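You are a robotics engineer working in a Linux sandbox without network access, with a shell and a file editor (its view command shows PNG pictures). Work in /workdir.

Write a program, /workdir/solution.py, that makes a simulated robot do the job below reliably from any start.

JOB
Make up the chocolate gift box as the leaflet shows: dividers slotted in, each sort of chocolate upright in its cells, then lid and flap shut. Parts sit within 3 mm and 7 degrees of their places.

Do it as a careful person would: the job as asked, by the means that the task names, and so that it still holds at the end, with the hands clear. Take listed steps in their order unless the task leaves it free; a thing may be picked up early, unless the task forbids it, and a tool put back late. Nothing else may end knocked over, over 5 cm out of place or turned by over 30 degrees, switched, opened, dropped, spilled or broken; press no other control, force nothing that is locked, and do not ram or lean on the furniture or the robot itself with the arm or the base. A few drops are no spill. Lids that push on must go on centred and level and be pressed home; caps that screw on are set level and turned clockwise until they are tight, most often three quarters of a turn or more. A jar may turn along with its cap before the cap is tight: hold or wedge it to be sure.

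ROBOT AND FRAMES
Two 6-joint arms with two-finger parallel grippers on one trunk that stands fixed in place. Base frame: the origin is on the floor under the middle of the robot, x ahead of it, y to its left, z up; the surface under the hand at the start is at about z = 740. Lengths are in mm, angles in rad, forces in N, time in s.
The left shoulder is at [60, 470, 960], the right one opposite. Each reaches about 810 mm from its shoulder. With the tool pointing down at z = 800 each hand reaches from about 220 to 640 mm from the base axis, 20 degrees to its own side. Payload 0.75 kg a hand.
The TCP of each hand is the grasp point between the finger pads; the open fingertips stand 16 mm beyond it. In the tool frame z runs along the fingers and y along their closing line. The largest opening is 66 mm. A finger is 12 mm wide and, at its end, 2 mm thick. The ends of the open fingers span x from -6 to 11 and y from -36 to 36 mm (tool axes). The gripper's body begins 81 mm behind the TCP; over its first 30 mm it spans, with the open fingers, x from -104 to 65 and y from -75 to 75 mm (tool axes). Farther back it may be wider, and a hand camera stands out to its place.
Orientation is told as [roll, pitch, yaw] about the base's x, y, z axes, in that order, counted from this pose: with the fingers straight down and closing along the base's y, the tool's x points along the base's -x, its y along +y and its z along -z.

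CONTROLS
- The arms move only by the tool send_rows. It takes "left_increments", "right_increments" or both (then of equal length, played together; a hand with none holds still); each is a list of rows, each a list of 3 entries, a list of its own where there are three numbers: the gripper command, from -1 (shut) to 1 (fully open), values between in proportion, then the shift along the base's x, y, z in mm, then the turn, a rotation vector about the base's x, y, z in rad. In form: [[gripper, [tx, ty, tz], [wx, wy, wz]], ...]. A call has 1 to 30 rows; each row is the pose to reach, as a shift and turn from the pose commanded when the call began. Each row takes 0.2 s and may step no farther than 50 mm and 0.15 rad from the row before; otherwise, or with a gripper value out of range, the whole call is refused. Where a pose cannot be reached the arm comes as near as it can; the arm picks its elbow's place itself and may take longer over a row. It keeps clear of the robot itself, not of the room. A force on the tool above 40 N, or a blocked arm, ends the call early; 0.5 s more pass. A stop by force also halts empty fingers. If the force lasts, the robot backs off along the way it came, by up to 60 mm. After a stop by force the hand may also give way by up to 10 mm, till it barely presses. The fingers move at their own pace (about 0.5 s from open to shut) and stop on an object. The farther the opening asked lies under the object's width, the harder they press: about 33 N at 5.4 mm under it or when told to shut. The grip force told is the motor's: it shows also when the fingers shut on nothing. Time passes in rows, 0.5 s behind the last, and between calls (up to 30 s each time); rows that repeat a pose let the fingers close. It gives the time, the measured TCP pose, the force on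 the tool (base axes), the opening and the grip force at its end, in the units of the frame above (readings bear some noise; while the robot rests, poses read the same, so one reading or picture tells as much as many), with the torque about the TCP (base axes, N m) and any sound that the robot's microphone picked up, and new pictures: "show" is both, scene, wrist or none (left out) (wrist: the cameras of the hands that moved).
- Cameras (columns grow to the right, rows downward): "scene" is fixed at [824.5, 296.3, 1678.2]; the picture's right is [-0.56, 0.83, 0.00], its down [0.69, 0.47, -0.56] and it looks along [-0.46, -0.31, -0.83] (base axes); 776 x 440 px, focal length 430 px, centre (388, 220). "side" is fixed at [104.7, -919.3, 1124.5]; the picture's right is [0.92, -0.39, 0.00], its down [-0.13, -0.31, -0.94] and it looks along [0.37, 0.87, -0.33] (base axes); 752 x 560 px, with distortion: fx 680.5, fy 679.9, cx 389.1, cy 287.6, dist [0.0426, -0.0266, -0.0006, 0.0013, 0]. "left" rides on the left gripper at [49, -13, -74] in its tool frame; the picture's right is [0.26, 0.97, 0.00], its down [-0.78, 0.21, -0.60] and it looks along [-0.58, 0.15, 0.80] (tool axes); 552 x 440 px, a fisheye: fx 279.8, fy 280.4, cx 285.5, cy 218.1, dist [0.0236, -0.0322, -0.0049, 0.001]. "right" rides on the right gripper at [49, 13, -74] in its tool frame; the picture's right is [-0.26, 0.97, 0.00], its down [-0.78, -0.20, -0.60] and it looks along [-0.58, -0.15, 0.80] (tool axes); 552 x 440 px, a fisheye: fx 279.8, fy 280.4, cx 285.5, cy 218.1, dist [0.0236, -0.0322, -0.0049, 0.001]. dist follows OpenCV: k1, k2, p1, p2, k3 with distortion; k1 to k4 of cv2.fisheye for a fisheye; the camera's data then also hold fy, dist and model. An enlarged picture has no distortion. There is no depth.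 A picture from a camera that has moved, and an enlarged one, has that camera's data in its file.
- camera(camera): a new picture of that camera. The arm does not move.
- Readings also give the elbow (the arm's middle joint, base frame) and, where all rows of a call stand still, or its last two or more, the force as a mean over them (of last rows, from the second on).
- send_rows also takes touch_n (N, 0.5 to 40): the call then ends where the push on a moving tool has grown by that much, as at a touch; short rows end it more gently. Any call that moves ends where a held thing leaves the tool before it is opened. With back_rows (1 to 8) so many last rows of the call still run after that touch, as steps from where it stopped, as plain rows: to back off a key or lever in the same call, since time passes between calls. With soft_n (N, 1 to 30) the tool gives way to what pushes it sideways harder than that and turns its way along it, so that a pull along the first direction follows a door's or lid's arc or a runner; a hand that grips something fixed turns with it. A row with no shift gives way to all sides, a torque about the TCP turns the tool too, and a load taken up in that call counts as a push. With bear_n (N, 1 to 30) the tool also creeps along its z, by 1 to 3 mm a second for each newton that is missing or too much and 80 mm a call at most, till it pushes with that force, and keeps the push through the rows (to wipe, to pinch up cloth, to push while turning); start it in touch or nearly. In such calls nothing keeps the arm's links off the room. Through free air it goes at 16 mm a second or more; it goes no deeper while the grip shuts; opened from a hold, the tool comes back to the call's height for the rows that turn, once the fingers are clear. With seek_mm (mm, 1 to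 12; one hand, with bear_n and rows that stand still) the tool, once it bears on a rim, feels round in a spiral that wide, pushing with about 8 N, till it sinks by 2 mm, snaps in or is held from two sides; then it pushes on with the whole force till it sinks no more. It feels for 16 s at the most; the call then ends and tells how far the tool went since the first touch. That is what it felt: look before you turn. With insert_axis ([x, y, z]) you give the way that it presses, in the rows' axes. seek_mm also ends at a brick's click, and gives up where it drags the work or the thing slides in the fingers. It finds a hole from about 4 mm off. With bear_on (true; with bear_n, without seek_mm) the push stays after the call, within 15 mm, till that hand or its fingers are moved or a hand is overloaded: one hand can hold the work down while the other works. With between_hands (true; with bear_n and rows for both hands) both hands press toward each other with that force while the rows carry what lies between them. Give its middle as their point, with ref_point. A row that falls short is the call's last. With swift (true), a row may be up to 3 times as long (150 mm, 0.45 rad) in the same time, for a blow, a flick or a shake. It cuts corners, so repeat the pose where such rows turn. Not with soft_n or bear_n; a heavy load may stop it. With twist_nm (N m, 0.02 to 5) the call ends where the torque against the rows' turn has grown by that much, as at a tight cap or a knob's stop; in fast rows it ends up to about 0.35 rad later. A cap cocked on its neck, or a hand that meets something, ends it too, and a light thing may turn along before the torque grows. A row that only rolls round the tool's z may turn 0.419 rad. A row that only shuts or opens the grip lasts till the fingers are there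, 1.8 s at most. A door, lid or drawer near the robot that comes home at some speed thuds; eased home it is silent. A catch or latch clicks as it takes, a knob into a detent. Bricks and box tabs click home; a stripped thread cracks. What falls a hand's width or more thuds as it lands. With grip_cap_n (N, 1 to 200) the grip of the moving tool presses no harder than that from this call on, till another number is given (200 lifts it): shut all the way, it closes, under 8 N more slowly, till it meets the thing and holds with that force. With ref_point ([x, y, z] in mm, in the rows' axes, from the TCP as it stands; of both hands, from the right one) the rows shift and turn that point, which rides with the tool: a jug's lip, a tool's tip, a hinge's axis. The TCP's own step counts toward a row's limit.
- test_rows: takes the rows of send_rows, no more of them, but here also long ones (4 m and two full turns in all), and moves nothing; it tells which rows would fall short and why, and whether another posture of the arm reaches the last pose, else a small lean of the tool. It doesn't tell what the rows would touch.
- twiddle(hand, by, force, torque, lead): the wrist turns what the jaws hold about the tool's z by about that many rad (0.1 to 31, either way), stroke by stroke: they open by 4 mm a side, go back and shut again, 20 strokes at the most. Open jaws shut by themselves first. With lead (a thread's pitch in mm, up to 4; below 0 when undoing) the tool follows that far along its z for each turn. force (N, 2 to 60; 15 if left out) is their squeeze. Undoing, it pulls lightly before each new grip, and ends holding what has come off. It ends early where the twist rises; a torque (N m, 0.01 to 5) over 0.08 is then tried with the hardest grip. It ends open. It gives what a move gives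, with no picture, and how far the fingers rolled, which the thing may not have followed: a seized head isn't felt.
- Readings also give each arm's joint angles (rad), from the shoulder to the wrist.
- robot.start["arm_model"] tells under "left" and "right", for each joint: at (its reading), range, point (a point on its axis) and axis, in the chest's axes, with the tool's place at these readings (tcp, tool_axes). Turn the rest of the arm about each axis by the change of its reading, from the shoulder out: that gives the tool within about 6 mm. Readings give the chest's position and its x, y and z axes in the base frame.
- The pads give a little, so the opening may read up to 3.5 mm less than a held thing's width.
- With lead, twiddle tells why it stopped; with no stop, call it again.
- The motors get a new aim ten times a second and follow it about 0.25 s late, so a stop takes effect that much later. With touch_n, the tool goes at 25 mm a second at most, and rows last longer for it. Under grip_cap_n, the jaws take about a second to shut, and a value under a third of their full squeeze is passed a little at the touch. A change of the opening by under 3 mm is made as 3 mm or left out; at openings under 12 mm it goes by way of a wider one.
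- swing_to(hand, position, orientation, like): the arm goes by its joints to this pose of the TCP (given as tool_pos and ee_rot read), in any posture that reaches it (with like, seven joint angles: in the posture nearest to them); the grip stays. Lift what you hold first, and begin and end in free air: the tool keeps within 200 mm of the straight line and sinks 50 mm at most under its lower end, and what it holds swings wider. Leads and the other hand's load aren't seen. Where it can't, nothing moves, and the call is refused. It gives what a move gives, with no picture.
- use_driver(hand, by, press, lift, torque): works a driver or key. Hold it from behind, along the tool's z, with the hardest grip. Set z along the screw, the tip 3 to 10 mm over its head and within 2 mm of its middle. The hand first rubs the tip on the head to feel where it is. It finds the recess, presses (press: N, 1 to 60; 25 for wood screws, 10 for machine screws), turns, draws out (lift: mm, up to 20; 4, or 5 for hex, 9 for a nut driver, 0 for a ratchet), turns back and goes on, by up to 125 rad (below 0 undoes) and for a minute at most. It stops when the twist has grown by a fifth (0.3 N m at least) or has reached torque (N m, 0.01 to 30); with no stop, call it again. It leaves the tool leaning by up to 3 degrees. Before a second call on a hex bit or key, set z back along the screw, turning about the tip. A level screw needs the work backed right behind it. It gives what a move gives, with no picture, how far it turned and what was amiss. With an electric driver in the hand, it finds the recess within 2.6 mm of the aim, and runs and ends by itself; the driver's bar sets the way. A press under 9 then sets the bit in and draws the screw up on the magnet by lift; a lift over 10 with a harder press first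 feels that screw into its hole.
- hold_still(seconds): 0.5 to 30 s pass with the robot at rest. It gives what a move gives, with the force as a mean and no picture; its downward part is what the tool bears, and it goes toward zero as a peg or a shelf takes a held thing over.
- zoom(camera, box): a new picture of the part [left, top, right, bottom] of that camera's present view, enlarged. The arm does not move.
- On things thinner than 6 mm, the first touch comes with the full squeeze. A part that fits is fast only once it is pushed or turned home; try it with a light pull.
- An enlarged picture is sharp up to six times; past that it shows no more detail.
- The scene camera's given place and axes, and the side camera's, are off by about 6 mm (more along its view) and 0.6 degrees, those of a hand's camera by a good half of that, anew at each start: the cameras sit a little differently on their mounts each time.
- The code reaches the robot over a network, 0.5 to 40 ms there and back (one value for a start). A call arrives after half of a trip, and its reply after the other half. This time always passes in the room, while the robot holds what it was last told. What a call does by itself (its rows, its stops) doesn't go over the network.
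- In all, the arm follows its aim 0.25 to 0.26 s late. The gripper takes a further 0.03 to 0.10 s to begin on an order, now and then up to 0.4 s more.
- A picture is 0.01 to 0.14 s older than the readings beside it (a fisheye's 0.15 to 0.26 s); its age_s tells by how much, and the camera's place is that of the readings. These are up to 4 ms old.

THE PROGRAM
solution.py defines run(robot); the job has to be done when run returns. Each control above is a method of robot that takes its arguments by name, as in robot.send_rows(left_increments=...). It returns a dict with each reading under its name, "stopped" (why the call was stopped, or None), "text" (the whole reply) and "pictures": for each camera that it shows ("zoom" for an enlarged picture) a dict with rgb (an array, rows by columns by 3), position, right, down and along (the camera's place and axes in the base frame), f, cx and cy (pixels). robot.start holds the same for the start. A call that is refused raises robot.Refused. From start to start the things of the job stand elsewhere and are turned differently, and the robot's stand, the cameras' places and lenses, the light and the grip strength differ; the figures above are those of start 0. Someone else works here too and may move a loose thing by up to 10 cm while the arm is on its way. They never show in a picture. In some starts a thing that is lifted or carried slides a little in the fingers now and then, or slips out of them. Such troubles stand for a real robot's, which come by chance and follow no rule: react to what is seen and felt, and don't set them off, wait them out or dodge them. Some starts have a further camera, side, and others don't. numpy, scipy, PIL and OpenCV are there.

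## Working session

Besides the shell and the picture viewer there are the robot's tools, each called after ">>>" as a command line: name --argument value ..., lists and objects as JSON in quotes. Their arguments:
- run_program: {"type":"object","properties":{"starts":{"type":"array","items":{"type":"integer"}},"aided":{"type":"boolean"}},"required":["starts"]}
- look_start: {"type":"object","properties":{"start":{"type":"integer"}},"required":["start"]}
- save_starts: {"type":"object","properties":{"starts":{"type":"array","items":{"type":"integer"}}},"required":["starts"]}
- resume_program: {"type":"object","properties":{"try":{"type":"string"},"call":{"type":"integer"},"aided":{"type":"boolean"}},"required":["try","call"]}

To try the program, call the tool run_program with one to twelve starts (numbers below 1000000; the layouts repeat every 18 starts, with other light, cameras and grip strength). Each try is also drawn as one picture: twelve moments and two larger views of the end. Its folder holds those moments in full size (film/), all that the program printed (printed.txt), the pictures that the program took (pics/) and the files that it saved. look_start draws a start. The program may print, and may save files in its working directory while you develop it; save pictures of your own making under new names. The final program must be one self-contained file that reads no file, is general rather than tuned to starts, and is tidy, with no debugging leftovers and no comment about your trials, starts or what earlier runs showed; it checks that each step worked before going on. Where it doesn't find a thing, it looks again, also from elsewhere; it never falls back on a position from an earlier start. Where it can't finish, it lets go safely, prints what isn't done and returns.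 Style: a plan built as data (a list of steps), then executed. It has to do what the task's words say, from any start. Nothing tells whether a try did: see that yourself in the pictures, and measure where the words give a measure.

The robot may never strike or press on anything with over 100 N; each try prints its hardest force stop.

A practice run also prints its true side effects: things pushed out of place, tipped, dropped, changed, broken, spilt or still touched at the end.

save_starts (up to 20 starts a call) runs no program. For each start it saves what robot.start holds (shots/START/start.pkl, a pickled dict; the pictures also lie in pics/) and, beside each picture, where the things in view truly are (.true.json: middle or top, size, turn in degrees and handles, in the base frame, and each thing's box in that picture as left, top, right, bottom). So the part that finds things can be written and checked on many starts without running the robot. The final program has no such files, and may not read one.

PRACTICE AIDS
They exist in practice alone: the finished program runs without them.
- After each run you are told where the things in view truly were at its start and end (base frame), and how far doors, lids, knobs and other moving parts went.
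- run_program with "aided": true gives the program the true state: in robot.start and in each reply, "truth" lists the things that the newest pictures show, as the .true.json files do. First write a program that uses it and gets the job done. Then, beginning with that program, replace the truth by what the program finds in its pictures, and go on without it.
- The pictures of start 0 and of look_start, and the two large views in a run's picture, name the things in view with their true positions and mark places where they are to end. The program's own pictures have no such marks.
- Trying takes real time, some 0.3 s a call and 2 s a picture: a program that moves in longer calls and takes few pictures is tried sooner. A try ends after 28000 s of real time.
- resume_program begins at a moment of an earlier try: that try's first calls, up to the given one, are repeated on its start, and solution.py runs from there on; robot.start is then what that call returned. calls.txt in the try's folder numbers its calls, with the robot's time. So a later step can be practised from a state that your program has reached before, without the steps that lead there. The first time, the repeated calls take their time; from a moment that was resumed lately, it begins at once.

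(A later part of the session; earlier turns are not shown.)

```bash
cd /workdir && cat src/k_div.py src/m_lid.py; cat dev.py e13.py
```

```text
# ------------------------------------------------------------------ dividers

DIVIDER_GRIP = 12.5         # the fingertips' height over a divider's lower edge


def divider_balls(kind):
    half = DIVIDER_HALF[kind] - 3
    return balls_along([[[-half, 0, z], [half, 0, z]] for z in (3, 19)], 3, 14)


def choose_divider_grip(work, hand, slot):
    """The divider and the grip on it that suit both the place where it stands and its slot."""
    kind, place = SLOTS[slot]
    grips = np.array([grip_pose([0, 0, DIVIDER_GRIP + 4 * abs(lean)], yaw, lean)
                      for yaw in (0, np.pi) for lean in (0, -0.15, 0.15, -0.3, 0.3, -0.45, 0.45)])
    balls = hand.balls(10)
    leaning = 6 * np.arccos(-grips[:, 2, 2])
    setting = np.min([work.rate(hand, work.bench.box @ place @ flat(0, 0, 0, flip) @ grips, balls, ["hand"], ample=8)
                      for flip in (0, np.pi)], 0)
    options = [(cost + norm(each.pose[:2, 3] - hand.shoulder[:2]) / 200, each, grip)
               for each in work.bench.dividers if each.kind == kind
               for cost, grip in zip(leaning + setting + work.rate(hand, each.pose @ grips, balls, [each], ample=8), grips)]
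    cost, divider, grip = min(options, key=lambda option: option[0], default=(np.inf, None, None))
    if not np.isfinite(cost):
        raise Trouble(f"no {kind} divider is within reach")
    return divider, grip


def pick_divider(work, hand, slot):
    divider, grip = choose_divider_grip(work, hand, slot)
    hand.opening = 18
    aside = unit((hand.shoulder - divider.pose[:3, 3]) @ divider.pose[:3, 1] * divider.pose[:3, 1])
    work.travel(hand, shifted(divider.pose @ grip, 62 * UP + 68 * aside))
    half = DIVIDER_HALF[divider.kind] + 15
    view = work.look(hand, carry(divider.pose, block_corners(np.array([[-half, -25, 0], [half, 25, 25]]))))
    pose, share = fit_divider(view, divider, 9)
    if share < 0.5:
        raise Trouble(f"the {divider.kind} divider isn't where it was")
    hand.move(shifted(pose @ grip, 30 * UP))
    hand.settle(shifted(pose @ grip, 16 * UP), across=1.5, along=3, tries=3)
    hand.settle(pose @ grip, angle=0.02)
    hand.grip(0, cap=20, rows=6)
    work.bench.dividers.remove(divider)
    hand.take(divider, inv(grip), divider_balls(divider.kind))
    if hand.width > 6:
        work.let_go(hand, 18, 36)
        raise Trouble("the fingers closed on something thicker than a divider")
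    hand.move(shifted(hand.pose, 14 * UP), step=7, learn=False)
    hand.move(shifted(hand.pose, 30 * UP))


def fit_held_divider(work, hand, views, boxes, hold, off):
    """Fits the box in both pictures and the divider's pose in the hand: (boxes, hold, share of agreeing edges)."""
    models, poses = zip((DIVIDERS[hand.held.kind], None), *work.bench.parts())
    rigid = len(models) - 2

    def place(x):
        seen = [box @ nudge(six) for box, six in zip(boxes, x.reshape(3, 6))]
        held = inv(seen[1]) @ hand.pose @ hold @ nudge(x[12:])
        first, second = [[inv(view.pose) @ box @ pose for pose in (held, *poses[1:])] for view, box in zip(views, seen)]
        return first[:rigid] + second[:rigid] + [first, second]

    def find(placed, reach):
        return [edges for view, scene in zip(views, placed[-2:])
                for edges in all_edges(view, list(zip(models, scene)), reach, rigid)]

    spread = np.r_[[1, 1, 1, 0.005, 0.005, 0.005], off * np.array([0.7, 0.7, 0.5, 0.002, 0.002, 0.003]),
                   off * np.array([1, 0.15, 1, 0.002, 0.01, 0.003])]
    x, _, found = fit(place, find, spread, narrowing(5 * off))
    return ([box @ nudge(six) for box, six in zip(boxes, x.reshape(3, 6))], hold @ nudge(x[12:]),
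            share_agreeing(found[::rigid], place(x)[::rigid]))


def see_held_divider(work, hand, boxes, far=False):
    """Looks with both cameras and corrects the divider's pose in the hand.

    Takes and returns the box's pose as the watching and the holding arm see it. From close by the
    holding hand sees little of the box, so that pose is only refined.
    """
    if hand.width < 0.6:
        raise Trouble("the divider is not in the hand")
    views = [work.look_at_box(each) for each in (work.other(hand), hand)]
    boxes = [work.see_box(views[0], guess=boxes[0]), work.see_box(views[1], guess=boxes[1]) if far else boxes[1]]
    fits = []
    for off, swing in [(2, 0), (6, 0), (6, 0.15), (6, -0.15), (6, 0.35), (6, -0.35)][far:]:
        fits.append(fit_held_divider(work, hand, views, boxes, nudge([0, 0, TIP, 0, swing, 0]) @ shifted(hand.hold, -TIP * UP), off))
        if fits[-1][2] > 0.75:
            break
    boxes, hold, share = max(fits, key=lambda each: each[2])
    dbg("   share", round(share, 2), len(fits))
    if share < 0.55:
        raise Trouble("the divider isn't in the hand as it should be")
    hand.hold, work.bench.box = hold, levelled(boxes[1])
    return boxes


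def divider_miss(kind, place, pose):
    """How far a divider is from a place (lengthwise, sideways, and in twist at its ends), and its higher end's height."""
    near, far = carry(inv(place) @ pose, [[side * DIVIDER_HALF[kind], 0, 0] for side in (-1, 1)])
    return np.r_[(near + far)[:2], far[1] - near[1]] / 2, max(near[2], far[2])


def watch_box(work, hand):
    """Puts a hand's camera where it sees into the box from a front corner; returns the box's pose in that view."""
    box = work.bench.box
    hand.grip(OPEN)
    work.travel(hand, work.viewpoint(hand, box[:3, 3] + 25 * UP, 250, slant=0.95, azimuth=yaw_of(box) + 2.25))
    watched, work.bench.box = work.see_box(work.look_at_box(hand)), box
    return watched


def insert_divider(work, hand, slot, watched):
    """Lowers a divider past the rim, into its slots and home. Where it is caught, it is aimed anew from above."""
    kind, place = SLOTS[slot]
    places = np.array([place, place @ flat(0, 0, 0, np.pi)])
    place = places[work.rate(hand, work.bench.box @ places @ inv(hand.hold), hand.balls()[:-len(hand.held_balls)],
                             least=-2, ample=8).argmin()]

    def goal(lift, lengthwise=0.0, sideways=0.0, twist=0.0):
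        return boxes[1] @ place @ flat(lengthwise, sideways, lift, twist / DIVIDER_HALF[kind]) @ inv(hand.hold)

    boxes, drift, pushes = [watched, work.bench.box], np.zeros(3), 0
    work.travel(hand, goal(52))
    for look in range(18):
        boxes = see_held_divider(work, hand, boxes, far=look == 0)
        miss, height = divider_miss(kind, boxes[1] @ place, hand.pose @ hand.hold)
        dbg("   miss", np.r_[miss, height], six_of(hand.hold @ frame(tool_turn(0)))*[1,1,1,57,57,57], hand.width)
        hover, below = (35, 25.5) if height > 29 else (25.5, 14)
        if pushes and height < 0.9 + 0.5 * pushes:
            return work.let_go(hand, 12, 45)
        if pushes == 3:
            break
        if height < 19.5:
            pushes += 1
            lifts = np.linspace(height - 1, -2 * pushes, 12)
            hand.move(*(goal(lift, 0, 0.5 * np.sin(k * np.pi / 2)) for k, lift in enumerate(lifts)), learn=False)
        elif height > hover + 7:
            hand.settle(goal(hover), angle=0.012)
        elif height < hover - 2.5:
            drift += 0.5 * np.clip(miss, -2.5, 2.5)
            hand.move(goal(hover + 4))
            hand.settle(goal(hover), angle=0.012)
        else:
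            hand.settle(goal(hover), across=0.7, angle=0.012, tries=5)
            hand.move(goal(below, *-drift), step=4, learn=False)
    raise Trouble("the divider doesn't go home in its slots")


def seat_divider(work, slot):
    hand = work.left
    watched = watch_box(work, work.right)
    if hand.held is None:
        pick_divider(work, hand, slot)
    insert_divider(work, hand, slot, watched)
    work.bench.seated.append(slot)


# ------------------------------------------------------------------ lid and flap

STROKE_TURNS = np.array([tool_turn(yaw, lean) for yaw in np.radians(np.arange(0, 360, 15))
                         for lean in (-1.05, -0.9, -0.7, -0.5, -0.25, 0, 0.25, 0.5, 0.7, 0.9, 1.05)])
LID_BAND = solid([], [], [loop(HALF_X - 6.5, HALF_Y - 6.5, 2)[:4]], 12).points
FLAP_BAND = np.array([[x, -25, 1] for x in range(-70, 71, 10)])


def blue_share(view, pose, points):
    pixels = view.spot(carry(pose, points))
    return np.mean(np.where(view.clear(pixels), sample(view.tone, pixels) > 0.2, 0.5))


def see_lid(work, hand):
    """Looks down on the box, and notes how far lid and flap stand open."""
    bench = work.bench
    work.park(work.other(hand))
    hand.opening = OPEN
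    view = work.look_down(hand, bench.box[:3, 3] + 30 * UP, 150, 290, slant=0.15)
    fits = []
    for bench.lid, bench.flap in ((0, 0), (0, FLAP_SHUT), (LID_OPEN, 0)):
        fits.append(work.fit_box(view, bench.box, 20))
    box, share = max(fits, key=lambda each: each[1])
    if share < 0.5:
        raise Trouble("the box isn't where it was")
    angles = np.r_[0, np.linspace(0.2, LID_OPEN, 25)]
    shares = [blue_share(view, box @ lid_pose(angle), LID_BAND) for angle in angles]
    bench.box, bench.lid = levelled(box), angles[np.argmax(shares) * (shares[0] < 0.9)]
    sticks_out = max(blue_share(view, box @ flap_pose(0, angle), FLAP_BAND) for angle in (0, 0.4, 0.8))
    bench.flap = FLAP_SHUT if bench.lid == 0 and sticks_out < 0.4 else 0.0
    dbg("   lid", [round(s, 2) for _, s in fits], np.round(shares, 2)[::3] * 100, round(sticks_out, 2), bench.lid, bench.flap, bench.box[:2, 3])


def stroke_poses(turns, tips):
    """Tool poses for each of the turns (first axis) with the fingertips at each of the points."""
    return frame(np.repeat(turns[:, None], len(tips), 1), tips - TIP * turns[:, None, :, 2])


def best_stroke(work, strokes, costs, lid_angles):
    """Of strokes in the box's frame, the one where only the fingertips come near: (hand, stroke)."""
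    bench, options = work.bench, []
    balls = gripper_balls(0)
    behind_tips = balls[balls[:, 2] < -10]
    for hand in work.hands:
        cost = costs + work.rate(hand, bench.box @ strokes[:, 0], balls, ["hand"], least=4, ample=10)
        for k in np.linspace(1, strokes.shape[1] - 1, 5).astype(int):
            able = np.isfinite(cost)
            if able.any():
                poses = bench.box @ strokes[able, k]
                gap = clearance(bench.lid_blocks(lid_angles[k]), poses, behind_tips)
                cost[able] += (work.rate(hand, poses, behind_tips, ["lid", "hand"], least=3) / 2
                               + np.where(gap > 0, np.maximum(8 - gap, 0) / 4, np.inf))
        options.append((cost.min(), hand, strokes[cost.argmin()]))
    cost, hand, stroke = min(options, key=lambda option: option[0])
    if not np.isfinite(cost):
        raise Trouble("no hand can get at the lid")
    dbg("   stroke", hand.name, round(cost, 1), stroke[0, :3, 2], stroke[0, :3, 0], stroke[0, :3, 3])
    return hand, stroke


def begin_stroke(work, hand, stroke):
    """Brings the shut fingertips to the stroke's start; returns the stroke as this arm has to aim for it."""
    work.park(work.other(hand))
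    hand.opening = OPEN
    box = work.see_box(work.look_down(hand, work.bench.box[:3, 3] + 30 * UP, 120, 230, slant=0.3))
    hand.grip(0, cap=14)
    work.travel(hand, box @ stroke[0])
    hand.settle(box @ stroke[0], across=2, along=2)
    return box @ stroke


def shut_lid(work):
    """Pushes the lid over from behind; past the upright it sinks by its own weight."""
    bench = work.bench
    for _ in range(3):
        if bench.lid == 0:
            return
        angles = np.linspace(bench.lid + 0.22, max(bench.lid - 1.4, 0.03), 16)
        strokes = np.vstack([stroke_poses(STROKE_TURNS, np.array([carry(lid_pose(angle), [x, -45, 5]) for angle in angles]))
                             for x in (-68, -35, 0, 35, 68)])
        hand, stroke = best_stroke(work, strokes, 2 * (1 + strokes[:, 0, 2, 2]), np.minimum(angles - 0.04, bench.lid))
        stroke = begin_stroke(work, hand, stroke)
        hand.move(*stroke, step=7, learn=False)
        bench.lid = angles[-1]
        hand.move(work.backed_off(hand, shifted(hand.pose, 30 * UP), 20))
        see_lid(work, hand)
    if bench.lid > 0:
        raise Trouble("the lid doesn't stay down")


def shut_flap(work):
    """Folds the flap down the front wall and presses it until its catch takes."""
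    bench = work.bench
    for press in (2, 5, 9):
        if bench.flap > 0:
            return
        tips = [carry(flap_pose(0, angle), [0, -23, 2.5 + 4.5 * max(np.sin(angle), 0)])
                for angle in np.linspace(-0.7, FLAP_SHUT, 12)]
        turns = np.array([about(2, aside) @ about(0, lean) @ about(1, cant) @ tool_turn(yaw) for aside, lean, cant, yaw in product(
            (0, -0.3, 0.3, -0.6, 0.6), (0.3, 0.45, 0.6, 0.75), (0, -0.3, 0.3, -0.6, 0.6), (-np.pi / 2, np.pi / 2))])
        strokes = np.vstack([stroke_poses(turns, np.add(tips, [x, 0, 0])) for x in (0, -25, 25, -45, 45)])
        costs = abs(strokes[:, 0, 0, 3]) / 12 + 3 * abs(strokes[:, 0, 1, 1]) + 2 * abs(strokes[:, 0, 2, 1])
        hand, stroke = best_stroke(work, strokes, costs, np.full(len(tips), np.pi / 2))
        stroke = begin_stroke(work, hand, stroke)
        inward, hand.clicked = bench.box[:3, 1], False
        hand.move(*stroke, step=6, learn=False)
        if not hand.clicked:
            hand.move(shifted(stroke[-1], press * inward), step=2, learn=False)
        dbg("   flap", press, hand.clicked)
        hand.move(shifted(stroke[-1], -14 * inward + 5 * UP), shifted(stroke[-1], -30 * inward + 55 * UP))
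        see_lid(work, hand)
        if bench.lid > 0:
            raise Trouble("the lid has come open")
    if bench.flap == 0:
        raise Trouble("the flap doesn't stay shut")


# ---- development only
import pickle, time, io, base64, zlib, traceback
np.set_printoptions(precision=1,suppress=True,linewidth=170)
LOG=[];SEEN={};CK={};TXT=[];NC=[0,0]
def dbg(*a): TXT.append(' '.join(str(x) for x in a))
def plain(w):
    st=dict(bench={k:v for k,v in w.bench.__dict__.items()},hands=[{k:v for k,v in h.__dict__.items() if k not in('robot','reply')} for h in w.hands],rest={k:v for k,v in w.__dict__.items() if k not in('bench','hands','left','right')})
    b=io.BytesIO()
    class P(pickle.Pickler):
        def persistent_id(s,o): return o.__name__ if o in (Chocolate,Divider) else None if isinstance(o,type) else None
    class P(pickle.Pickler):
        def persistent_id(s,o): return o.__name__ if isinstance(o,type) and o.__name__ in('Chocolate','Divider') else None
        def reducer_override(s,o):
            if type(o).__name__ in('Chocolate','Divider'): return type(o),tuple(o.__dict__.values())
            return NotImplemented
    P(b).dump(st);return b.getvalue()
def restore(data,robot=None):
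    class U(pickle.Unpickler):
        def persistent_load(s,n): return globals()[n]
    st=U(io.BytesIO(data)).load();w=Job.__new__(Job);w.bench=Bench(**st['bench']);w.__dict__.update(st['rest']);hs=[]
    w.bench.boards=[b if not isinstance(b,tuple) else b[0]@flat(0,0,0,np.pi/2*(b[1][0]>b[1][1])) for b in w.bench.boards]
    for d in st['hands']:
        h=Hand.__new__(Hand);h.__dict__.update(d);h.robot=robot;hs.append(h)
        if robot: h.reply=robot.start
    w.left,w.right=w.hands=tuple(hs);return w
class Spy:
    def __init__(s,robot): s.r=robot;s.start=robot.start;s.Refused=robot.Refused;s.truth(robot.start)
    def truth(s,r):
        for t in r.get('truth',[]): SEEN[(t['name'],tuple(t['centre']))]=t
    def __getattr__(s,n):
        def call(**k):
            r=getattr(s.r,n)(**k);NC[0]+=1;NC[1]+=n=='zoom';s.truth(r);s.last=r
            for l in r['text'].split('\n'):
                if l.startswith('heard'): dbg('   ',r['time'],l)
            if globals().get('TRACE') and n=='send_rows': dbg('  T',NC[0],trace(s.r.camera(camera='scene')['truth'],r,k))
            return r
        return call
_look=Hand.look
def look(self,points):
    v=_look(self,points);r=self.robot.last;c=r['pictures']['zoom']
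    import sys
    f=sys._getframe(1);names=[]
    while f and len(names)<5: names.append(f.f_code.co_name);f=f.f_back
    LOG.append(dict(n=len(LOG),call=NC[0],time=self.reply['time'],hand=self.name,stack=names,state=plain(W[0]),pic={k:x for k,x in c.items() if k!='rgb'},truth=r.get('truth')))
    return v
Hand.look=look
W=[None]
def checkpoint(tag): CK[tag]=(NC[0],plain(W[0]));dbg('==',tag,'call',NC[0],'pic',len(LOG),'t',max(h.reply.get('time',0) for h in W[0].hands),'real',round(time.time()-T0),'cpu',round(time.process_time()))
def finish():
    pickle.dump(dict(LOG=LOG,CK=CK,SEEN=SEEN),open('log.pkl','wb'));open('dbg.txt','w').write('\n'.join(TXT)+'\n')
T0=time.time()
def begin(robot):
    spy=Spy(robot)
    if 'RESUME' in globals():
        W[0]=restore(zlib.decompress(base64.b64decode(RESUME[1])),spy);NC[0]=RESUME[0]
    else: W[0]=Job(spy)
    return W[0]
def truth_chocs(w):
    for t in SEEN.values():
        if t['name'].endswith('chocolate'):
            s={'foi':'foil','sta':'star','nut':'nut'}[t['name'][:3]];w.bench.chocolates.append(Chocolate(s,flat(t['centre'][0],t['centre'][1],t['centre'][2]-HEIGHT[s]/2)))

def _wrap(cls,name,after):
    o=getattr(cls,name)
    def f(self,*a,**k):
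        n=NC[0];r=o(self,*a,**k);after(self,NC[0]-n,r,*a,**k);return r
    setattr(cls,name,f)
_wrap(Arm,'settle',lambda h,n,r,goal,**k: dbg('      settle',h.name,n,h.error(goal)*[1,1,1e3],'call',NC[0]))
_wrap(Arm,'grip',lambda h,n,r,*a,**k: dbg('      grip',h.name,round(float(a[0]),1),h.width,h.reply.get(h.name+'_gripper_force'),h.pose[:3,3],'call',NC[0]))
_follow=Arm.follow
def follow(h,path,*a,**k):
    q=h.joints;_follow(h,path,*a,**k)
    if globals().get('JLOG') and abs(path[-1]-q).max()<.15: dbg('         want',(path[-1]-q)*1e3,'miss',(h.joints-path[-1])*1e3,'sag',h.sag*1e3,'band',h.band*1e3)
Arm.follow=follow
BOXLOG=0
def truth_near(h,p,R=None):
    T=h.robot.last.get('truth') or [];T=[t for t in T if t['name'].endswith('chocolate') and norm(np.array(t['centre'])-p)<30]
    return [(t['name'][:4],t['centre'],t['tilt']) for t in T]
_travel=Worker.travel
def travel(w,hand,goal,*a,**k):
    try: return _travel(w,hand,goal,*a,**k)
    except Trouble:
        CK['noway']=(NC[0],plain(w),hand.name,goal);raise
Worker.travel=travel

def trace(T,r,k):
    b=[t for t in T if 'box' in t['name']];name='left' if 'left_increments' in k else 'right';h=getattr(W[0],name)
    if not b: return 'no box'
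    b=b[0];R=about(2,np.radians(b['yaw']))[:2,:2];o={}
    for t in T:
        if t['name'].endswith('chocolate') and t['centre'][2]<775:
            p=(np.array(t['centre'][:2])-b['centre'][:2])@R
            if (abs(p)<[85,65]).all(): q=np.round(p/41-[.5,0]);o[int((1-q[1])*4+q[0]+2)]=(p-(q+[.5,0])*41).round().astype(int).tolist()
    return f"{b['centre']} {b['yaw']} {b['tilt']} tool {np.array(r[name+'_tool_pos'])} w{r[name+'_width']} f{np.array(r[name+'_wrist_force'])} "+' '.join(f'{k}:{v[0]},{v[1]}' for k,v in sorted(o.items()))
Job=Worker
def run(robot):
    w=begin(robot);failures=Exception
    names=['fing','find','cal','survey','near']+[f'div{k}' for k in range(5)]+[f'choc{k}' for k in range(1,13)]+['insp','lid','flap']
    def wrapped(f):
        def g(*a,**k):
            try: return f(*a,**k)
            except failures as t:
                dbg('!!',repr(t),[f'{x.name}' for x in traceback.extract_tb(t.__traceback__)][1:],'call',NC[0],'pic',len(LOG));CK[f'fail{len(CK)}']=(NC[0],plain(w));raise
        return g
    globals()['take_stock']=wrapped(take_stock)
    try:
        for n,step in list(zip(names,PLAN))[names.index(RESUME[2])+1 if 'RESUME' in globals() else 0:]:
            step.action=wrapped(step.action)
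            if not perform(w,step): print('GAVE UP',n);break
            checkpoint(n)
            if n=='survey' or n=='near': b=w.bench;dbg(len(b.boards),[d.kind[0] for d in b.dividers],len(b.chocolates),b.box[:2,3],round(np.degrees(yaw_of(b.box))))
            if n==globals().get('STOP'): return
        free_hands(w,False)
    finally: finish()
```

```bash
cd /workdir && cat t58.py; echo ------; cat t57.py; echo -----; cat t54.py; echo ----; cat reg.sh; cat ed.py; cat res.py
```

```text
import sys
exec(open('t54.py').read().split('for run in')[0])
def kind(c): return c.sort,int(round(c.axis[2]))
out=[]
def best(R,k): return max([m for m,c in R if kind(c)==k],default=0)
for run in sys.argv[2:]:
    d=load(run);L=d['LOG'];B=find_boards(survey_views(d)[1])
    for e in L[:200]:
        T=e['truth'] or []
        if 'see_chocolate' in e['stack']:
            w,h,v=view_of(e);w.bench.boards=B;c=min(w.bench.chocolates,key=lambda c:norm(v.spot(c.middle)-v.size/2))
            try: rise=see_chocolate(w,h,c)
            except Trouble: continue
            if c.axis[2]<.7:
                R=rank_chocolates(v,[np.r_[c.middle[:2],carry(c.pose,c.hull(0))[:,2].min()+rise[2]]],8,True)
                out.append((f'true {kind(c)}',max(m for m,x in R if kind(x)[1]<1)-best(R,(c.sort,1))))
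        if 'check_cell' in e['stack'] or 'inspect_box' in e['stack'] and 'look_into_box' in e['stack']:
            w,h,v=view_of(e);box=w.see_box(v)
            at_=carry(inv(box),h.pose[:3,3]);cells=[min(range(12),key=lambda k:norm((CELLS[k][1]-at_)[:2]))] if 'check_cell' in e['stack'] else range(12)
            for k in cells:
                floor=carry(box,CELLS[k][1]);s=CELLS[k][0];R=rank_chocolates(v.without(w.bench.covers(box,v.pose[:3,3],floor+12*UP)),[floor],8,True)
                for p in (0,-1): out.append((f'up {s} vs {p} {len(cells)}',max([m for m,x in R if kind(x)[1]==p],default=0)-best(R,(s,1))))
pickle.dump(out,open(f'/tmp/o{sys.argv[2]}.pkl','wb'))
------
# (share, score) of the upright-in-cell test for right and wrong cases
import sys
exec(open('t54.py').read().split('for run in')[0])
def test(view,wanted,axes):
    ev=colour_evidence(view);score,guess=match_chocolate(view,ev,[wanted],6)[0]
    found, share = max((fit_chocolate(view, start, [3, 3, 0.1, 0.002, 0.002, 0.001], axes, CUP_TOP + 1, reach) for start, reach in ((guess, 2.5), (guess, 1.0), (wanted, 1.0))), key=lambda each: each[1])
    return share,match_chocolate(view,ev,[found],1)[0][0],norm(found.middle-wanted.middle)
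out=[]
for run in sys.argv[2:]:
    d=load(run);L=d['LOG'];B=find_boards(survey_views(d)[1]);looks=0
    for e in L[:260]:
        T=e['truth'] or []
        if 'see_chocolate' in e['stack']:
            w,h,v=view_of(e);w.bench.boards=B;c=min(w.bench.chocolates,key=lambda c:norm(v.spot(c.middle)-v.size/2))
            try: rise=see_chocolate(w,h,c)
            except Trouble: continue
            if c.axis[2]<.7:
                low=carry(c.pose,c.hull(0))[:,2].min()+rise[2]
                for s in HEIGHT: out.append((f'{c.sort}{round(c.axis[2])} as {s}',*test(v,Chocolate(s,flat(*c.middle[:2],low)),np.eye(3)),run,e['n']))
        if 'check_cell' in e['stack'] or 'look_into_box' in e['stack'] and looks<3:
            w,h,v=view_of(e);C=cells_true(T)
            if len(w.bench.seated)<5 or run=='032_start17' and e['n']>130: continue
            box=w.see_box(v);at_=carry(inv(box),h.pose[:3,3]);cells=[min(range(12),key=lambda k:norm((CELLS[k][1]-at_)[:2]))] if 'check_cell' in e['stack'] else range(12);looks+=len(cells)>1
            for k in cells:
                full=len(cells)==1 or k in C or k in w.bench.packed
                for s in HEIGHT:
                    wanted=Chocolate(s,box@flat(*CELLS[k][1]));out.append((f'{CELLS[k][0]+"1" if full else "empty"} as {s}',*test(v.without(w.bench.covers(box,v.pose[:3,3],wanted.middle)),wanted,box[:3,:3]),run,e['n']))
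pickle.dump(out,open(f'/tmp/o{sys.argv[2]}.pkl','wb'))
-----
# regression: see_chocolate, see_in_cell, review_cells against truth.  python3 t54.py modes RUN..
import sys
exec(open('off.py').read());exec(open('t44.py').read().split("exec(open('off.py').read())")[1].split("if __name__")[0])
exec(os.environ.get('X',''));truth_near=lambda *a:''
def cells_true(T):
    b=[t for t in T if 'box' in t['name']]
    if not b: return {}
    b=b[0];R=about(2,np.radians(b['yaw']))[:2,:2];o={}
    for t in T:
        if t['name'].endswith('chocolate') and t['centre'][2]<770:
            p=(np.array(t['centre'][:2])-b['centre'][:2])@R
            if (abs(p)<[85,65]).all(): q=np.round(p/41-[.5,0]);o[int((1-q[1])*4+q[0]+2)]=p-(q+[.5,0])*41,t
    return o
for run in sys.argv[2:]:
    d=load(run);L=d['LOG'];B=find_boards(survey_views(d)[1]);N={};errs=[]
    for e in L:
        T=e['truth'] or []
        if 's' in sys.argv[1] and 'see_chocolate' in e['stack']:
            w,h,v=view_of(e);w.bench.boards=B;c=min(w.bench.chocolates,key=lambda c:norm(v.spot(c.middle)-v.size/2));m=c.middle
            near=sorted([t for t in T if t['name'].endswith('chocolate') and norm(t['centre']-m)<45],key=lambda t:norm(t['centre']-m));N['s']=N.get('s',0)+1
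            tr=[(t['name'][:4],t['centre'],t['tilt']) for t in near]
            try:
                rise=see_chocolate(w,h,c);tilt=np.degrees(np.arccos(c.axis[2]))
                if near and not any(t['name'][:3]==c.sort[:3] and abs(t['tilt']-tilt)<25 and abs(t['centre'][2]-c.middle[2])<6 and norm(t['centre']-c.middle)<22 for t in near) or abs(rise[2])>5: print(' ',run,e['n'],'WRONG',c.sort,c.middle,round(tilt),rise[2].round(1),tr)
            except Trouble as t: print(' ',run,e['n'],t,m,tr)
        if 'c' in sys.argv[1] and ('check_cell' in e['stack'] or 'look_into_box' in e['stack']):
            w,h,v=view_of(e);C=cells_true(T)
            if len(w.bench.seated)<5: continue
            try: box=w.see_box(v)
            except Trouble: print(' ',run,e['n'],'no box');continue
            at_=carry(inv(box),h.pose[:3,3]);cells=[min(range(12),key=lambda k:norm((CELLS[k][1]-at_)[:2]))] if 'check_cell' in e['stack'] else list(C)
            for k in cells:
                if k in C:
                    if 'check_cell' in e['stack']: box=w.see_box(v.without([carry(w.bench.box@flat(*CELLS[k][1]),Chocolate(CELLS[k][0],np.eye(4)).hull(4))]))
                    o=see_in_cell(w,v,box,CELLS[k][0],k);N['c']=N.get('c',0)+1
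                    if o is not None: errs.append(norm(o-C[k][0]))
                    if o is None or errs[-1]>2: print(' ',run,e['n'],e['stack'][2][:6],TXT[-1],'true',C[k][0],C[k][1]['tilt'])
        if 'r' in sys.argv[1] and 'look_into_box' in e['stack']:
            w,h,v=view_of(e);C=cells_true(T)
            if len(w.bench.seated)<5: continue
            box=w.see_box(v);was=set(w.bench.packed);w.bench.packed={};TXT.clear();st=review_cells(w,v,box);N['r']=N.get('r',0)+1
            if st or not (set(C)|was)<=set(w.bench.packed) or len(T)<16 and set(w.bench.packed)-set(C)-was: print(' ',run,e['n'],'strays',[(c.sort,c.axis) for c in st],'packed',sorted(w.bench.packed),'true',sorted(set(C)|was))
    print(run,N,'rms %.2f'%np.sqrt(np.mean(np.square(errs))) if errs else '')
----
(python3 ${2:-t54.py} $1 033_start37 033_start40 033_start46 032_start0 032_start5 > /tmp/a.txt 2>&1 &  python3 ${2:-t54.py} $1 033_start44 033_start43 033_start47 032_start12 032_start17 > /tmp/b.txt 2>&1; wait); cat /tmp/a.txt /tmp/b.txt | sed 's/_start/_/' | cut -c1-200
def sub(p,a,b,n=1):
    p='/workdir/'+p;s=open(p).read();assert a in s,(p,a);assert n==0 or s.count(a)==n,(p,a,s.count(a));open(p,'w').write(s.replace(a,b))
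def between(p,a,b,new):
    p='/workdir/'+p;s=open(p).read();i=s.index(a);j=s.index(b,i) if b else len(s);open(p,'w').write(s[:i]+new+s[j:])
# python3 res.py RUN TAG [STOP] -> r.py with RESUME
import sys,pickle,zlib,base64
d=pickle.load(open(f'runs/{sys.argv[1]}/log.pkl','rb'));n,st=d['CK'][sys.argv[2]][:2] if sys.argv[2] in d['CK'] else (lambda e:(e['call'],e['state']))(d['LOG'][int(sys.argv[2])])
open('r.py','w').write(f"RESUME=({n},{base64.b64encode(zlib.compress(st))!r},{sys.argv[2]!r})\n"+(f"STOP={sys.argv[3]!r}\n" if len(sys.argv)>3 else ''));print('resume call',n)
```

```bash
cd /workdir && cat mock.py | head -150; cat off.py; cat sh.py
```

```text
"""Offline stand-in for smoke tests: python3 mock.py seed [save]  (runs solution.py)"""
import sys,os,pickle,time,numpy as np,cv2
G={};exec(compile(open('/workdir/solution.py').read(),'solution.py','exec'),G);globals().update({k:v for k,v in G.items() if not k.startswith('__')})
S0=pickle.load(open('/workdir/shots/0/start.pkl','rb'))
COL=dict(table=(140,160,172),white=(215,213,210),wood=(205,170,115),gold=(135,112,22),grey=(160,152,135),blue=(12,80,150),cup=(62,32,20),nut=(95,48,28),star=(215,205,170),foil=(150,12,28),black=(28,28,30),kernel=(170,110,45))
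class Mock:
    class Refused(Exception): pass
    def __init__(s,seed,save=None,slips=0):
        s.rs=rs=np.random.RandomState(seed);s.t=0;s.save=save;s.n=0;s.slips=slips;s.worst={};s.heard=[]
        y=rs.uniform(0,1)**2*160
        s.tray=flat(rs.uniform(400,480),y-rs.uniform(275,320),755,rs.uniform(-.06,.06));s.rack=flat(rs.uniform(400,500),y+rs.uniform(275,320),755,rs.uniform(-.25,.25))
        s.box=flat(rs.uniform(370,510),y+10,740,rs.uniform(-3.14,3.14));s.lid=2.09;s.flap=0
        s.div=[Divider(k,s.rack@flat(x*42,0,0,np.pi/2)) for k,x in zip(['short']*3+['long']*2,range(-2,3))]
        s.choc=[]
        for k in range(12):
            sort=['foil','star','nut'][k%3]
            while 1:
                on=k<6 and rs.rand()<.95
                p=rs.uniform(-1,1,2)*([90,115] if on else [175,210])
                if not on and (abs(p)<[128,153]).all(): continue
                P=carry(s.tray,[*p,0]);b=abs(carry(inv(s.box),P)[:2])
                if (b<[106,86]).all() or P[0]<235 or any(norm(c.middle[:2]-P[:2])<48 for c in s.choc): continue
                break
            c=Chocolate(sort,nudge([0,0,0,0,0,rs.uniform(-3,3)])@nudge([0,0,0,0 if on else rs.choice([0,1.57,1.57,3.14]),0,0]));c.pose[:3,3]+=[P[0],P[1],800]-c.middle;s.rest(c);s.choc.append(c)
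        s.A={}
        for h in('left','right'):
            a=Arm(type('R',(),dict(start=S0)),h);a.bias=rs.randn(6)*.018;a.mount=inv(a.read)@camera_pose(S0['pictures'][h]);a.lens=shifted(a.mount,rs.randn(3)*2.8)@nudge([0,0,0,*rs.randn(3)*.003]);a.held=None;a.w=66.;s.A[h]=a
        s.start=dict(S0)
    def support(s,p):
        if (abs(carry(inv(s.box),p)[:2])<[84,63]).all(): return 743.8
        return 755 if any((abs(carry(inv(b),p)[:2])<[110,135]).all() for b in(s.tray,s.rack)) else 740
    def rest(s,c):
        a=c.pose[:3,2];m=c.middle;to=UP if a[2]>.7 else -UP if a[2]<-.7 else unit(a*[1,1,0])
        c.pose=frame(turn_onto(a,to)@c.pose[:3,:3]);z=s.support(m)+(HEIGHT[c.sort]/2 if abs(to[2])>.5 else 13.5)
        c.pose[:3,3]+=[m[0],m[1],z]-c.middle;return m[2]-z
    def reply(s,**k):
        r=dict(time=round(s.t,1),stopped=None,text='\n'.join('heard: '+h for h in s.heard),pictures={},**k);s.heard=[]
        for h,a in s.A.items():
            p=forward(a.shoulder,a.joints);r[h+'_tool_pos']=(p[:3,3]+s.rs.randn(3)*.1).round(1).tolist();r[h+'_ee_rot']=Rotation.from_matrix(p[:3,:3]@tool_turn(0)).as_euler('xyz').round(3).tolist();r[h+'_gripper_force']=5*(a.held is not None);r[h+'_width']=round(a.w,1);r[h+'_joint angles']=[0]*7;r[h+'_gripper_force']=5.*(a.held is not None);r[h+'_wrist_force']=[0,0,0]
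        return r
    def getp(s,o): return s.box if o=='box' else o.pose
    def setp(s,o,p):
        if o=='box':
            D=p@inv(s.box)
            for q in s.div+s.choc:
                if (abs(carry(inv(s.box),q.pose[:3,3])-[0,0,15])<[84,63,20]).all(): q.pose=D@q.pose
            s.box=p
        else: o.pose=p
    def drop(s,a,why=''):
        o=a.held;a.held=None
        if o=='box': h=s.box[2,3]-740;s.setp(o,levelled(s.box))
        elif o in s.choc: h=s.rest(o)
        else:
            h=o.pose[2,3]-s.support(o.pose[:3,3]);rel=inv(s.box)@o.pose
            for k,p in SLOTS:
                e=carry(inv(p)@rel,[[x*DIVIDER_HALF[k],0,0] for x in(-1,1)])
                if k==o.kind and abs(e[:,1]).max()<2 and abs(e[:,0].sum())<4 and e[:,2].max()<15: o.pose=s.box@p;break
            else:
                if h<8 and o.pose[2,2]>.9 and s.support(o.pose[:3,3])==755: o.pose=levelled(o.pose,755)
                else:
                    z=s.support(o.pose[:3,3]);o.pose=levelled(o.pose,{743.8:775.5,755:761.5}.get(z,741.5))@nudge([0,11,0,np.pi/2,0,0]);why+=' divider fell flat'
        if why or abs(h)>8.5: print('  [mock] released',getattr(o,'sort',getattr(o,'kind',o)),'from',round(h,1),why)
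    def fingers(s,a,want):
        T=a.pose
        if a.held is not None:
            if want>a.w+1: s.drop(a);a.w=want
            return
        if want<a.w:
            for o in s.choc+s.div+['box']:
                rel=inv(T)@s.getp(o)
                if o=='box': P=np.array([[x,y,z] for x,y in solid([],[],[loop(84,63.5,0)],3).points[:,:2] for z in(22,28,33)])
                elif o in s.choc: P=np.array([[13.1*np.cos(t),13.1*np.sin(t),z] for t in np.arange(0,6.28,.1) for z in np.linspace(0,HEIGHT[o.sort],9)])
                else: P=np.array([[x,y,z] for x in np.arange(-DIVIDER_HALF[o.kind],DIVIDER_HALF[o.kind],2) for y in(-1.5,1.5) for z in np.linspace(0,22,9)])
                Q=carry(rel,P);Q=Q[(abs(Q[:,0])<5)&(Q[:,2]<16)&(Q[:,2]>-10)&(abs(Q[:,1])<a.w/2+1)]
                if len(Q)>2:
                    w=np.ptp(Q[:,1])+(5 if o=='box' else 0)
                    if w>want:
                        a.w=w;a.held=o
                        for b in s.A.values():
                            if b is not a and b.held is o: b.held=None;b.w=b.w
                        if o in s.div:
                            n=rel[:3,1] if abs(rel[1,1])>.7 else rel[:3,2];R=turn_onto(n*np.sign(n[1]),[0,1,0]);c=Q.mean(0);rel=frame(R,c-R@c)@rel
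                        a.rel=shifted(rel,[0,-(Q[:,1].max()+Q[:,1].min())/2,0]);s.setp(o,T@a.rel);return
        a.w=max(want,.2)
    def goto(s,a,pose):
        q=inverse(a.shoulder,pose)
        if norm(forward(a.shoulder,q)[:3,3]-pose[:3,3])>1 or q[1]>1.24 or q[4]>2.2 or abs(q[5])>3.06: return False
        if abs(q-a.joints).max()>.7: print('  [mock] joint jump',q-a.joints)
        band=np.array([6,12,9,4,4,7])*1e-3;q=q+np.array([0,13,9,0,0,0])*1e-3
        new=np.clip(a.joints,q-band,q+band);a.joints=new+(new!=a.joints)*s.rs.randn(6)*.0006;a.command=pose
        if a.held is not None:
            s.setp(a.held,a.pose@a.rel)
            if a.held!='box' and s.rs.rand()<s.slips and a.pose[2,3]>800:
                if s.rs.rand()<.5: s.drop(a,'SLIP');a.w=.2 if a.opening<10 else a.opening
                else: a.rel=nudge([s.rs.randn()*2,0,abs(s.rs.randn())*2,0,s.rs.randn()*.07,0])@a.rel;print('  [mock] slid')
        tip=carry(inv(s.box)@a.pose,[0,0,16]);d=tip[1:]-[66.8,35];ang=np.arctan2(d[1],-d[0])%6.283
        if s.lid>0 and abs(tip[0])<90 and 60<norm(d)<165 and s.lid-.1<ang<s.lid+.08: s.lid=min(s.lid,ang-.1);s.lid*=s.lid>.85
        d=tip[1:]-[-66.8,36];ang=np.arctan2(-d[1],-d[0])
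        if s.lid==0 and s.flap<1.5 and abs(tip[0])<86 and norm(d)<36 and 0<ang<1.7:
            s.flap=max(s.flap,ang+.15)
            if s.flap>1.3: s.flap=1.57;s.heard.append('click')
        b=Bench(s.box,s.lid,s.flap,[],[o for o in s.div],s.choc,{},[(s.tray,(110,135)),(s.rack,(110,135))])
        g=clearance(b.obstacles([x.held for x in s.A.values()]),a.pose[None],np.vstack([finger_balls(a.w),BODY]))[0]
        if g<-1.5:
            f=sys._getframe(1);n=[]
            while f: n.append(f.f_code.co_name);f=f.f_back
            k='<'.join(x for x in n if x not in('send_rows','call','play','follow','<module>'))[:70];s.worst[k]=round(min(s.worst.get(k,0),g),1)
        return True
    def send_rows(s,left_increments=None,right_increments=None,**k):
        h='left' if left_increments else 'right';rows=left_increments or right_increments;a=s.A[h];c=a.command;assert 1<=len(rows)<=30;pv=[0,np.zeros(3),np.zeros(3)];s.n+=1
        for r in rows:
            if norm(np.subtract(r[1],pv[1]))>50 or norm(turn_of(turn(r[2])@turn(pv[2]).T))>.15 or abs(r[0])>1: raise s.Refused('row')
            pv=r;s.t+=.2;a.opening=(r[0]+1)*33
            if not s.goto(a,frame(turn(r[2])@c[:3,:3],c[:3,3]+r[1])): print('  [mock] out of reach');return dict(s.reply(),text='hand out of reach')
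            s.fingers(a,a.opening)
        s.t+=.5;return s.reply()
    def hold_still(s,seconds): s.t+=seconds;return s.reply()
    def swing_to(s,hand,position,orientation,like=None):
        assert s.goto(s.A[hand],frame(Rotation.from_euler('xyz',orientation).as_matrix()@tool_turn(0),position));return s.reply()
    def zoom(s,camera,box):
        a=s.A[camera];assert 0<=box[0]<box[2]<=552 and 0<=box[1]<box[3]<=440,box
        U=(np.array(list(product(box[::2],box[1::2])))-[285.5,218.1])/280;r=norm(U,axis=1,keepdims=True)+1e-9;U=U/r*np.tan(r);f=552/np.ptp(U,axis=0).max();c=276-f*(U.max(0)+U.min(0))/2
        cam=a.pose@a.lens;N=552;uv=np.stack(np.meshgrid(np.arange(N),np.arange(N)),-1);D=np.concatenate([(uv-c)/f,np.ones((N,N,1))],-1).astype(np.float32)
        Z=np.full((N,N),1e9,np.float32);I=np.full((N,N,3),200,np.float32)
        def prim(pose,blk,cols,rnd=False):
            blk=np.array(blk,np.float32);M=inv(cam)@pose;X=carry(M,block_corners(blk))
            if X[:,2].max()<1: return
            if X[:,2].min()>1: u=X[:,:2]/X[:,2:]*f+c;lo=np.clip(u.min(0),0,N).astype(int);hi=np.clip(u.max(0)+2,0,N).astype(int)
            else: lo,hi=(0,0),(N,N)
            w=np.s_[lo[1]:hi[1],lo[0]:hi[0]];d=D[w]@M[:3,:3].astype(np.float32);o=inv(M)[:3,3].astype(np.float32)
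            if d.size==0: return
            with np.errstate(all='ignore'):
                t0=(blk[0]-o)/d;t1=(blk[1]-o)/d;en=np.minimum(t0,t1);ex=np.maximum(t0,t1)
                if rnd:
                    A=(d[...,:2]**2).sum(-1);B=d[...,:2]@o[:2];q=np.sqrt(B*B-A*(o[:2]@o[:2]-blk[1,0]**2));en[...,0]=en[...,1]=(-B-q)/A;ex[...,0]=ex[...,1]=(-B+q)/A
                t=np.maximum(np.maximum(en[...,0],en[...,1]),en[...,2]);ok=(t<=np.minimum(np.minimum(ex[...,0],ex[...,1]),ex[...,2]))&(t>0)&(t<Z[w])
            cols=[cols]*3 if isinstance(cols,str) else cols
            Z[w][ok]=t[ok];I[w][ok]=(np.array([COL[k] for k in cols])*[[.8],[.85],[1]])[en[ok].argmax(-1)]
        E=np.eye(4);prim(E,[[170,-520,700],[900,700,740]],'table');prim(E,[[-200,-700,790],[192,700,833]],'black')
        for b in(s.tray,s.rack): prim(b,[[-110,-135,-15],[110,135,0]],'wood')
        prim(s.tray,[[-100,-125,-1],[100,125,.1]],'white');prim(nudge([660,100,740,0,.5,0]),[[0,-210,0],[2,210,300]],'white')
        for x in range(-2,3):
            for dx in(-4.5,4.5): prim(s.rack@flat(x*42+dx,0,0),[[-2.5,-40,0],[2.5,40,5]],'wood')
        for m,p in [(BOX,s.box),(LID,s.box@lid_pose(s.lid)),(FLAP,s.box@flap_pose(s.lid,s.flap))]+[(DIVIDERS[d.kind],d.pose) for d in s.div]:
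            for b,t in zip(m.blocks,m.tones): prim(p,b,[{1:'blue',-1:'gold',0:'grey' if -1 in t else 'white'}[k] for k in t])
        for o in s.choc:
            H=HEIGHT[o.sort]
            for r,z0,z1,k in [(13.3,0,3.5,'cup'),(14,3.5,7,'cup'),(14.7,7,10.6,'cup')]+([(13.5,10.5,21.6,'nut'),(3.6,21,26,'kernel')] if o.sort=='nut' else [(13.5,10.5,20 if H>26 else 22.6,o.sort),(11.1 if H>26 else 12,19,25,o.sort)])+[(5,H,H+.1,'cup')]*(o.sort=='star'): prim(o.pose,[[-r,-r,z0],[r,r,z1]],k,True)
        for b in s.A.values():
            if b is not a:
# offline helpers: load library + logs
import glob,pickle,os,sys
os.system('cat src/[a-y]_*.py dev.py > m/lib.py')
exec(compile(open('m/lib.py').read(),'m/lib.py','exec'),globals())
if 'Job' not in globals(): Job=Worker
from mont import mont
def load(run):
    d=pickle.load(open(f'runs/{run}/log.pkl','rb'));fs=sorted(glob.glob(f'runs/{run}/pics/*_zoom.png'),key=lambda f:int(os.path.basename(f).split('_')[0]))
    fs=fs[len(fs)-len(d['LOG']):]
    for e,f in zip(d['LOG'],fs): e['file']=f
    return d
class FakeRobot:
    def __init__(s,e): s.e=e;s.start={}
    def zoom(s,**k): return dict(pictures=dict(zoom=dict(s.e['pic'],rgb=cv2.imread(s.e['file'])[...,::-1])))
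def at(e):
    w=restore(e['state'],FakeRobot(e));h=getattr(w,e['hand']);return w,h
Hand.look=_look
def view_of(e,**attrs):
    w,h=at(e);h.__dict__.update(attrs);return w,h,w.look(h,np.array([[400,0,740.],[420,20,740]]))
def bgr(v): return np.ascontiguousarray(v.rgb[...,::-1].clip(0,255).astype(np.uint8))
def dots(im,px,col,r=1):
    for p in px: cv2.circle(im,tuple(int(x) for x in np.clip(p*8,-1e5,1e5)),int(r*8),col,-1,cv2.LINE_AA,3)
def tints(d):
    out={}
    for e in d['LOG']:
        if 'calibrate' in e['stack'] and e['hand'] not in out:
            w,h,v=view_of(e,tint=np.zeros(2));h.find_tint(v);out[e['hand']]=h.tint
    return out
def draw_choc(im,v,c,col=(0,255,0),T=None):
    P=inv(v.pose)@c.pose
    for colour,corners in layers(c.sort,P):
        cv2.polylines(im,[cv2.convexHull((v.pixel(carry(P,corners))*16).astype(np.int32))],True,col,1,cv2.LINE_AA,4)
def crop(im,px,r,size=300):
    M=np.array([[size/2/r,0,size/2-px[0]*size/2/r],[0,size/2/r,size/2-px[1]*size/2/r]]);return cv2.warpAffine(im,M,(size,size),flags=cv2.INTER_LINEAR)
def draw_edges(im,found,poses):
    for e,p in zip(found,poses):
        if len(e.points)==0: continue
        m=abs(e.misses(p));dots(im,e.pixels[m<1.2],(0,255,0));dots(im,e.pixels[m>=1.2],(0,0,255))
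def draw_solid(im,v,model,pose,col=(255,0,255)):
    P=carry(inv(v.pose)@pose,model.points);dots(im,v.pixel(P[P[:,2]>10]),col,.8)
def zoomed(v,c,size=600,span=48,edges=True,col=(0,255,0),gain=1):
    k=size/(span*v.focal/norm(c.middle-v.pose[:3,3]));m=v.spot(c.middle)
    im=crop((bgr(v)/255.)**(1/gain)*255,m,size/2/k,size).astype(np.uint8);P=inv(v.pose)@c.pose
    for colour,corners in layers(c.sort,P):
        cv2.polylines(im,[cv2.convexHull((((v.pixel(carry(P,corners))-m)*k+size/2)*16).astype(np.int32))],True,col,1,cv2.LINE_AA,4)
    if edges:
        e=chocolate_edges(v,c.sort,P,4);ms=abs(e.misses(P))<1.2
        dots(im,(e.pixels[ms]-m)*k+size/2,(255,255,0),1.2);dots(im,(e.pixels[~ms]-m)*k+size/2,(255,0,255),1.2)
    return im
def grid(ims,cols,f='v/a.png'):
    ims=ims+[ims[0]*0]*(-len(ims)%cols);cv2.imwrite(f,np.vstack([np.hstack(ims[k:k+cols]) for k in range(0,len(ims),cols)]))
def label(im,t): cv2.putText(im,t,(4,14),0,.45,(0,255,255),1,cv2.LINE_AA);return im
# python3 sh.py RUN cols width n... : montage of logged pictures (n may be a:b)
import sys
exec(open('off.py').read())
d=load(sys.argv[1]);L=d['LOG'];ns=[]
for a in sys.argv[4:]:
    ns+=list(range(len(L)))[slice(*[int(x) if x else None for x in a.split(':')])] if ':' in a else [int(a)]
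for n in ns: print(n,L[n]['hand'],L[n]['call'],L[n]['stack'][1:4])
os.system(f"python3 mont.py v/a.png {sys.argv[2]} {sys.argv[3]} "+' '.join(L[n]['file'] for n in ns))
```

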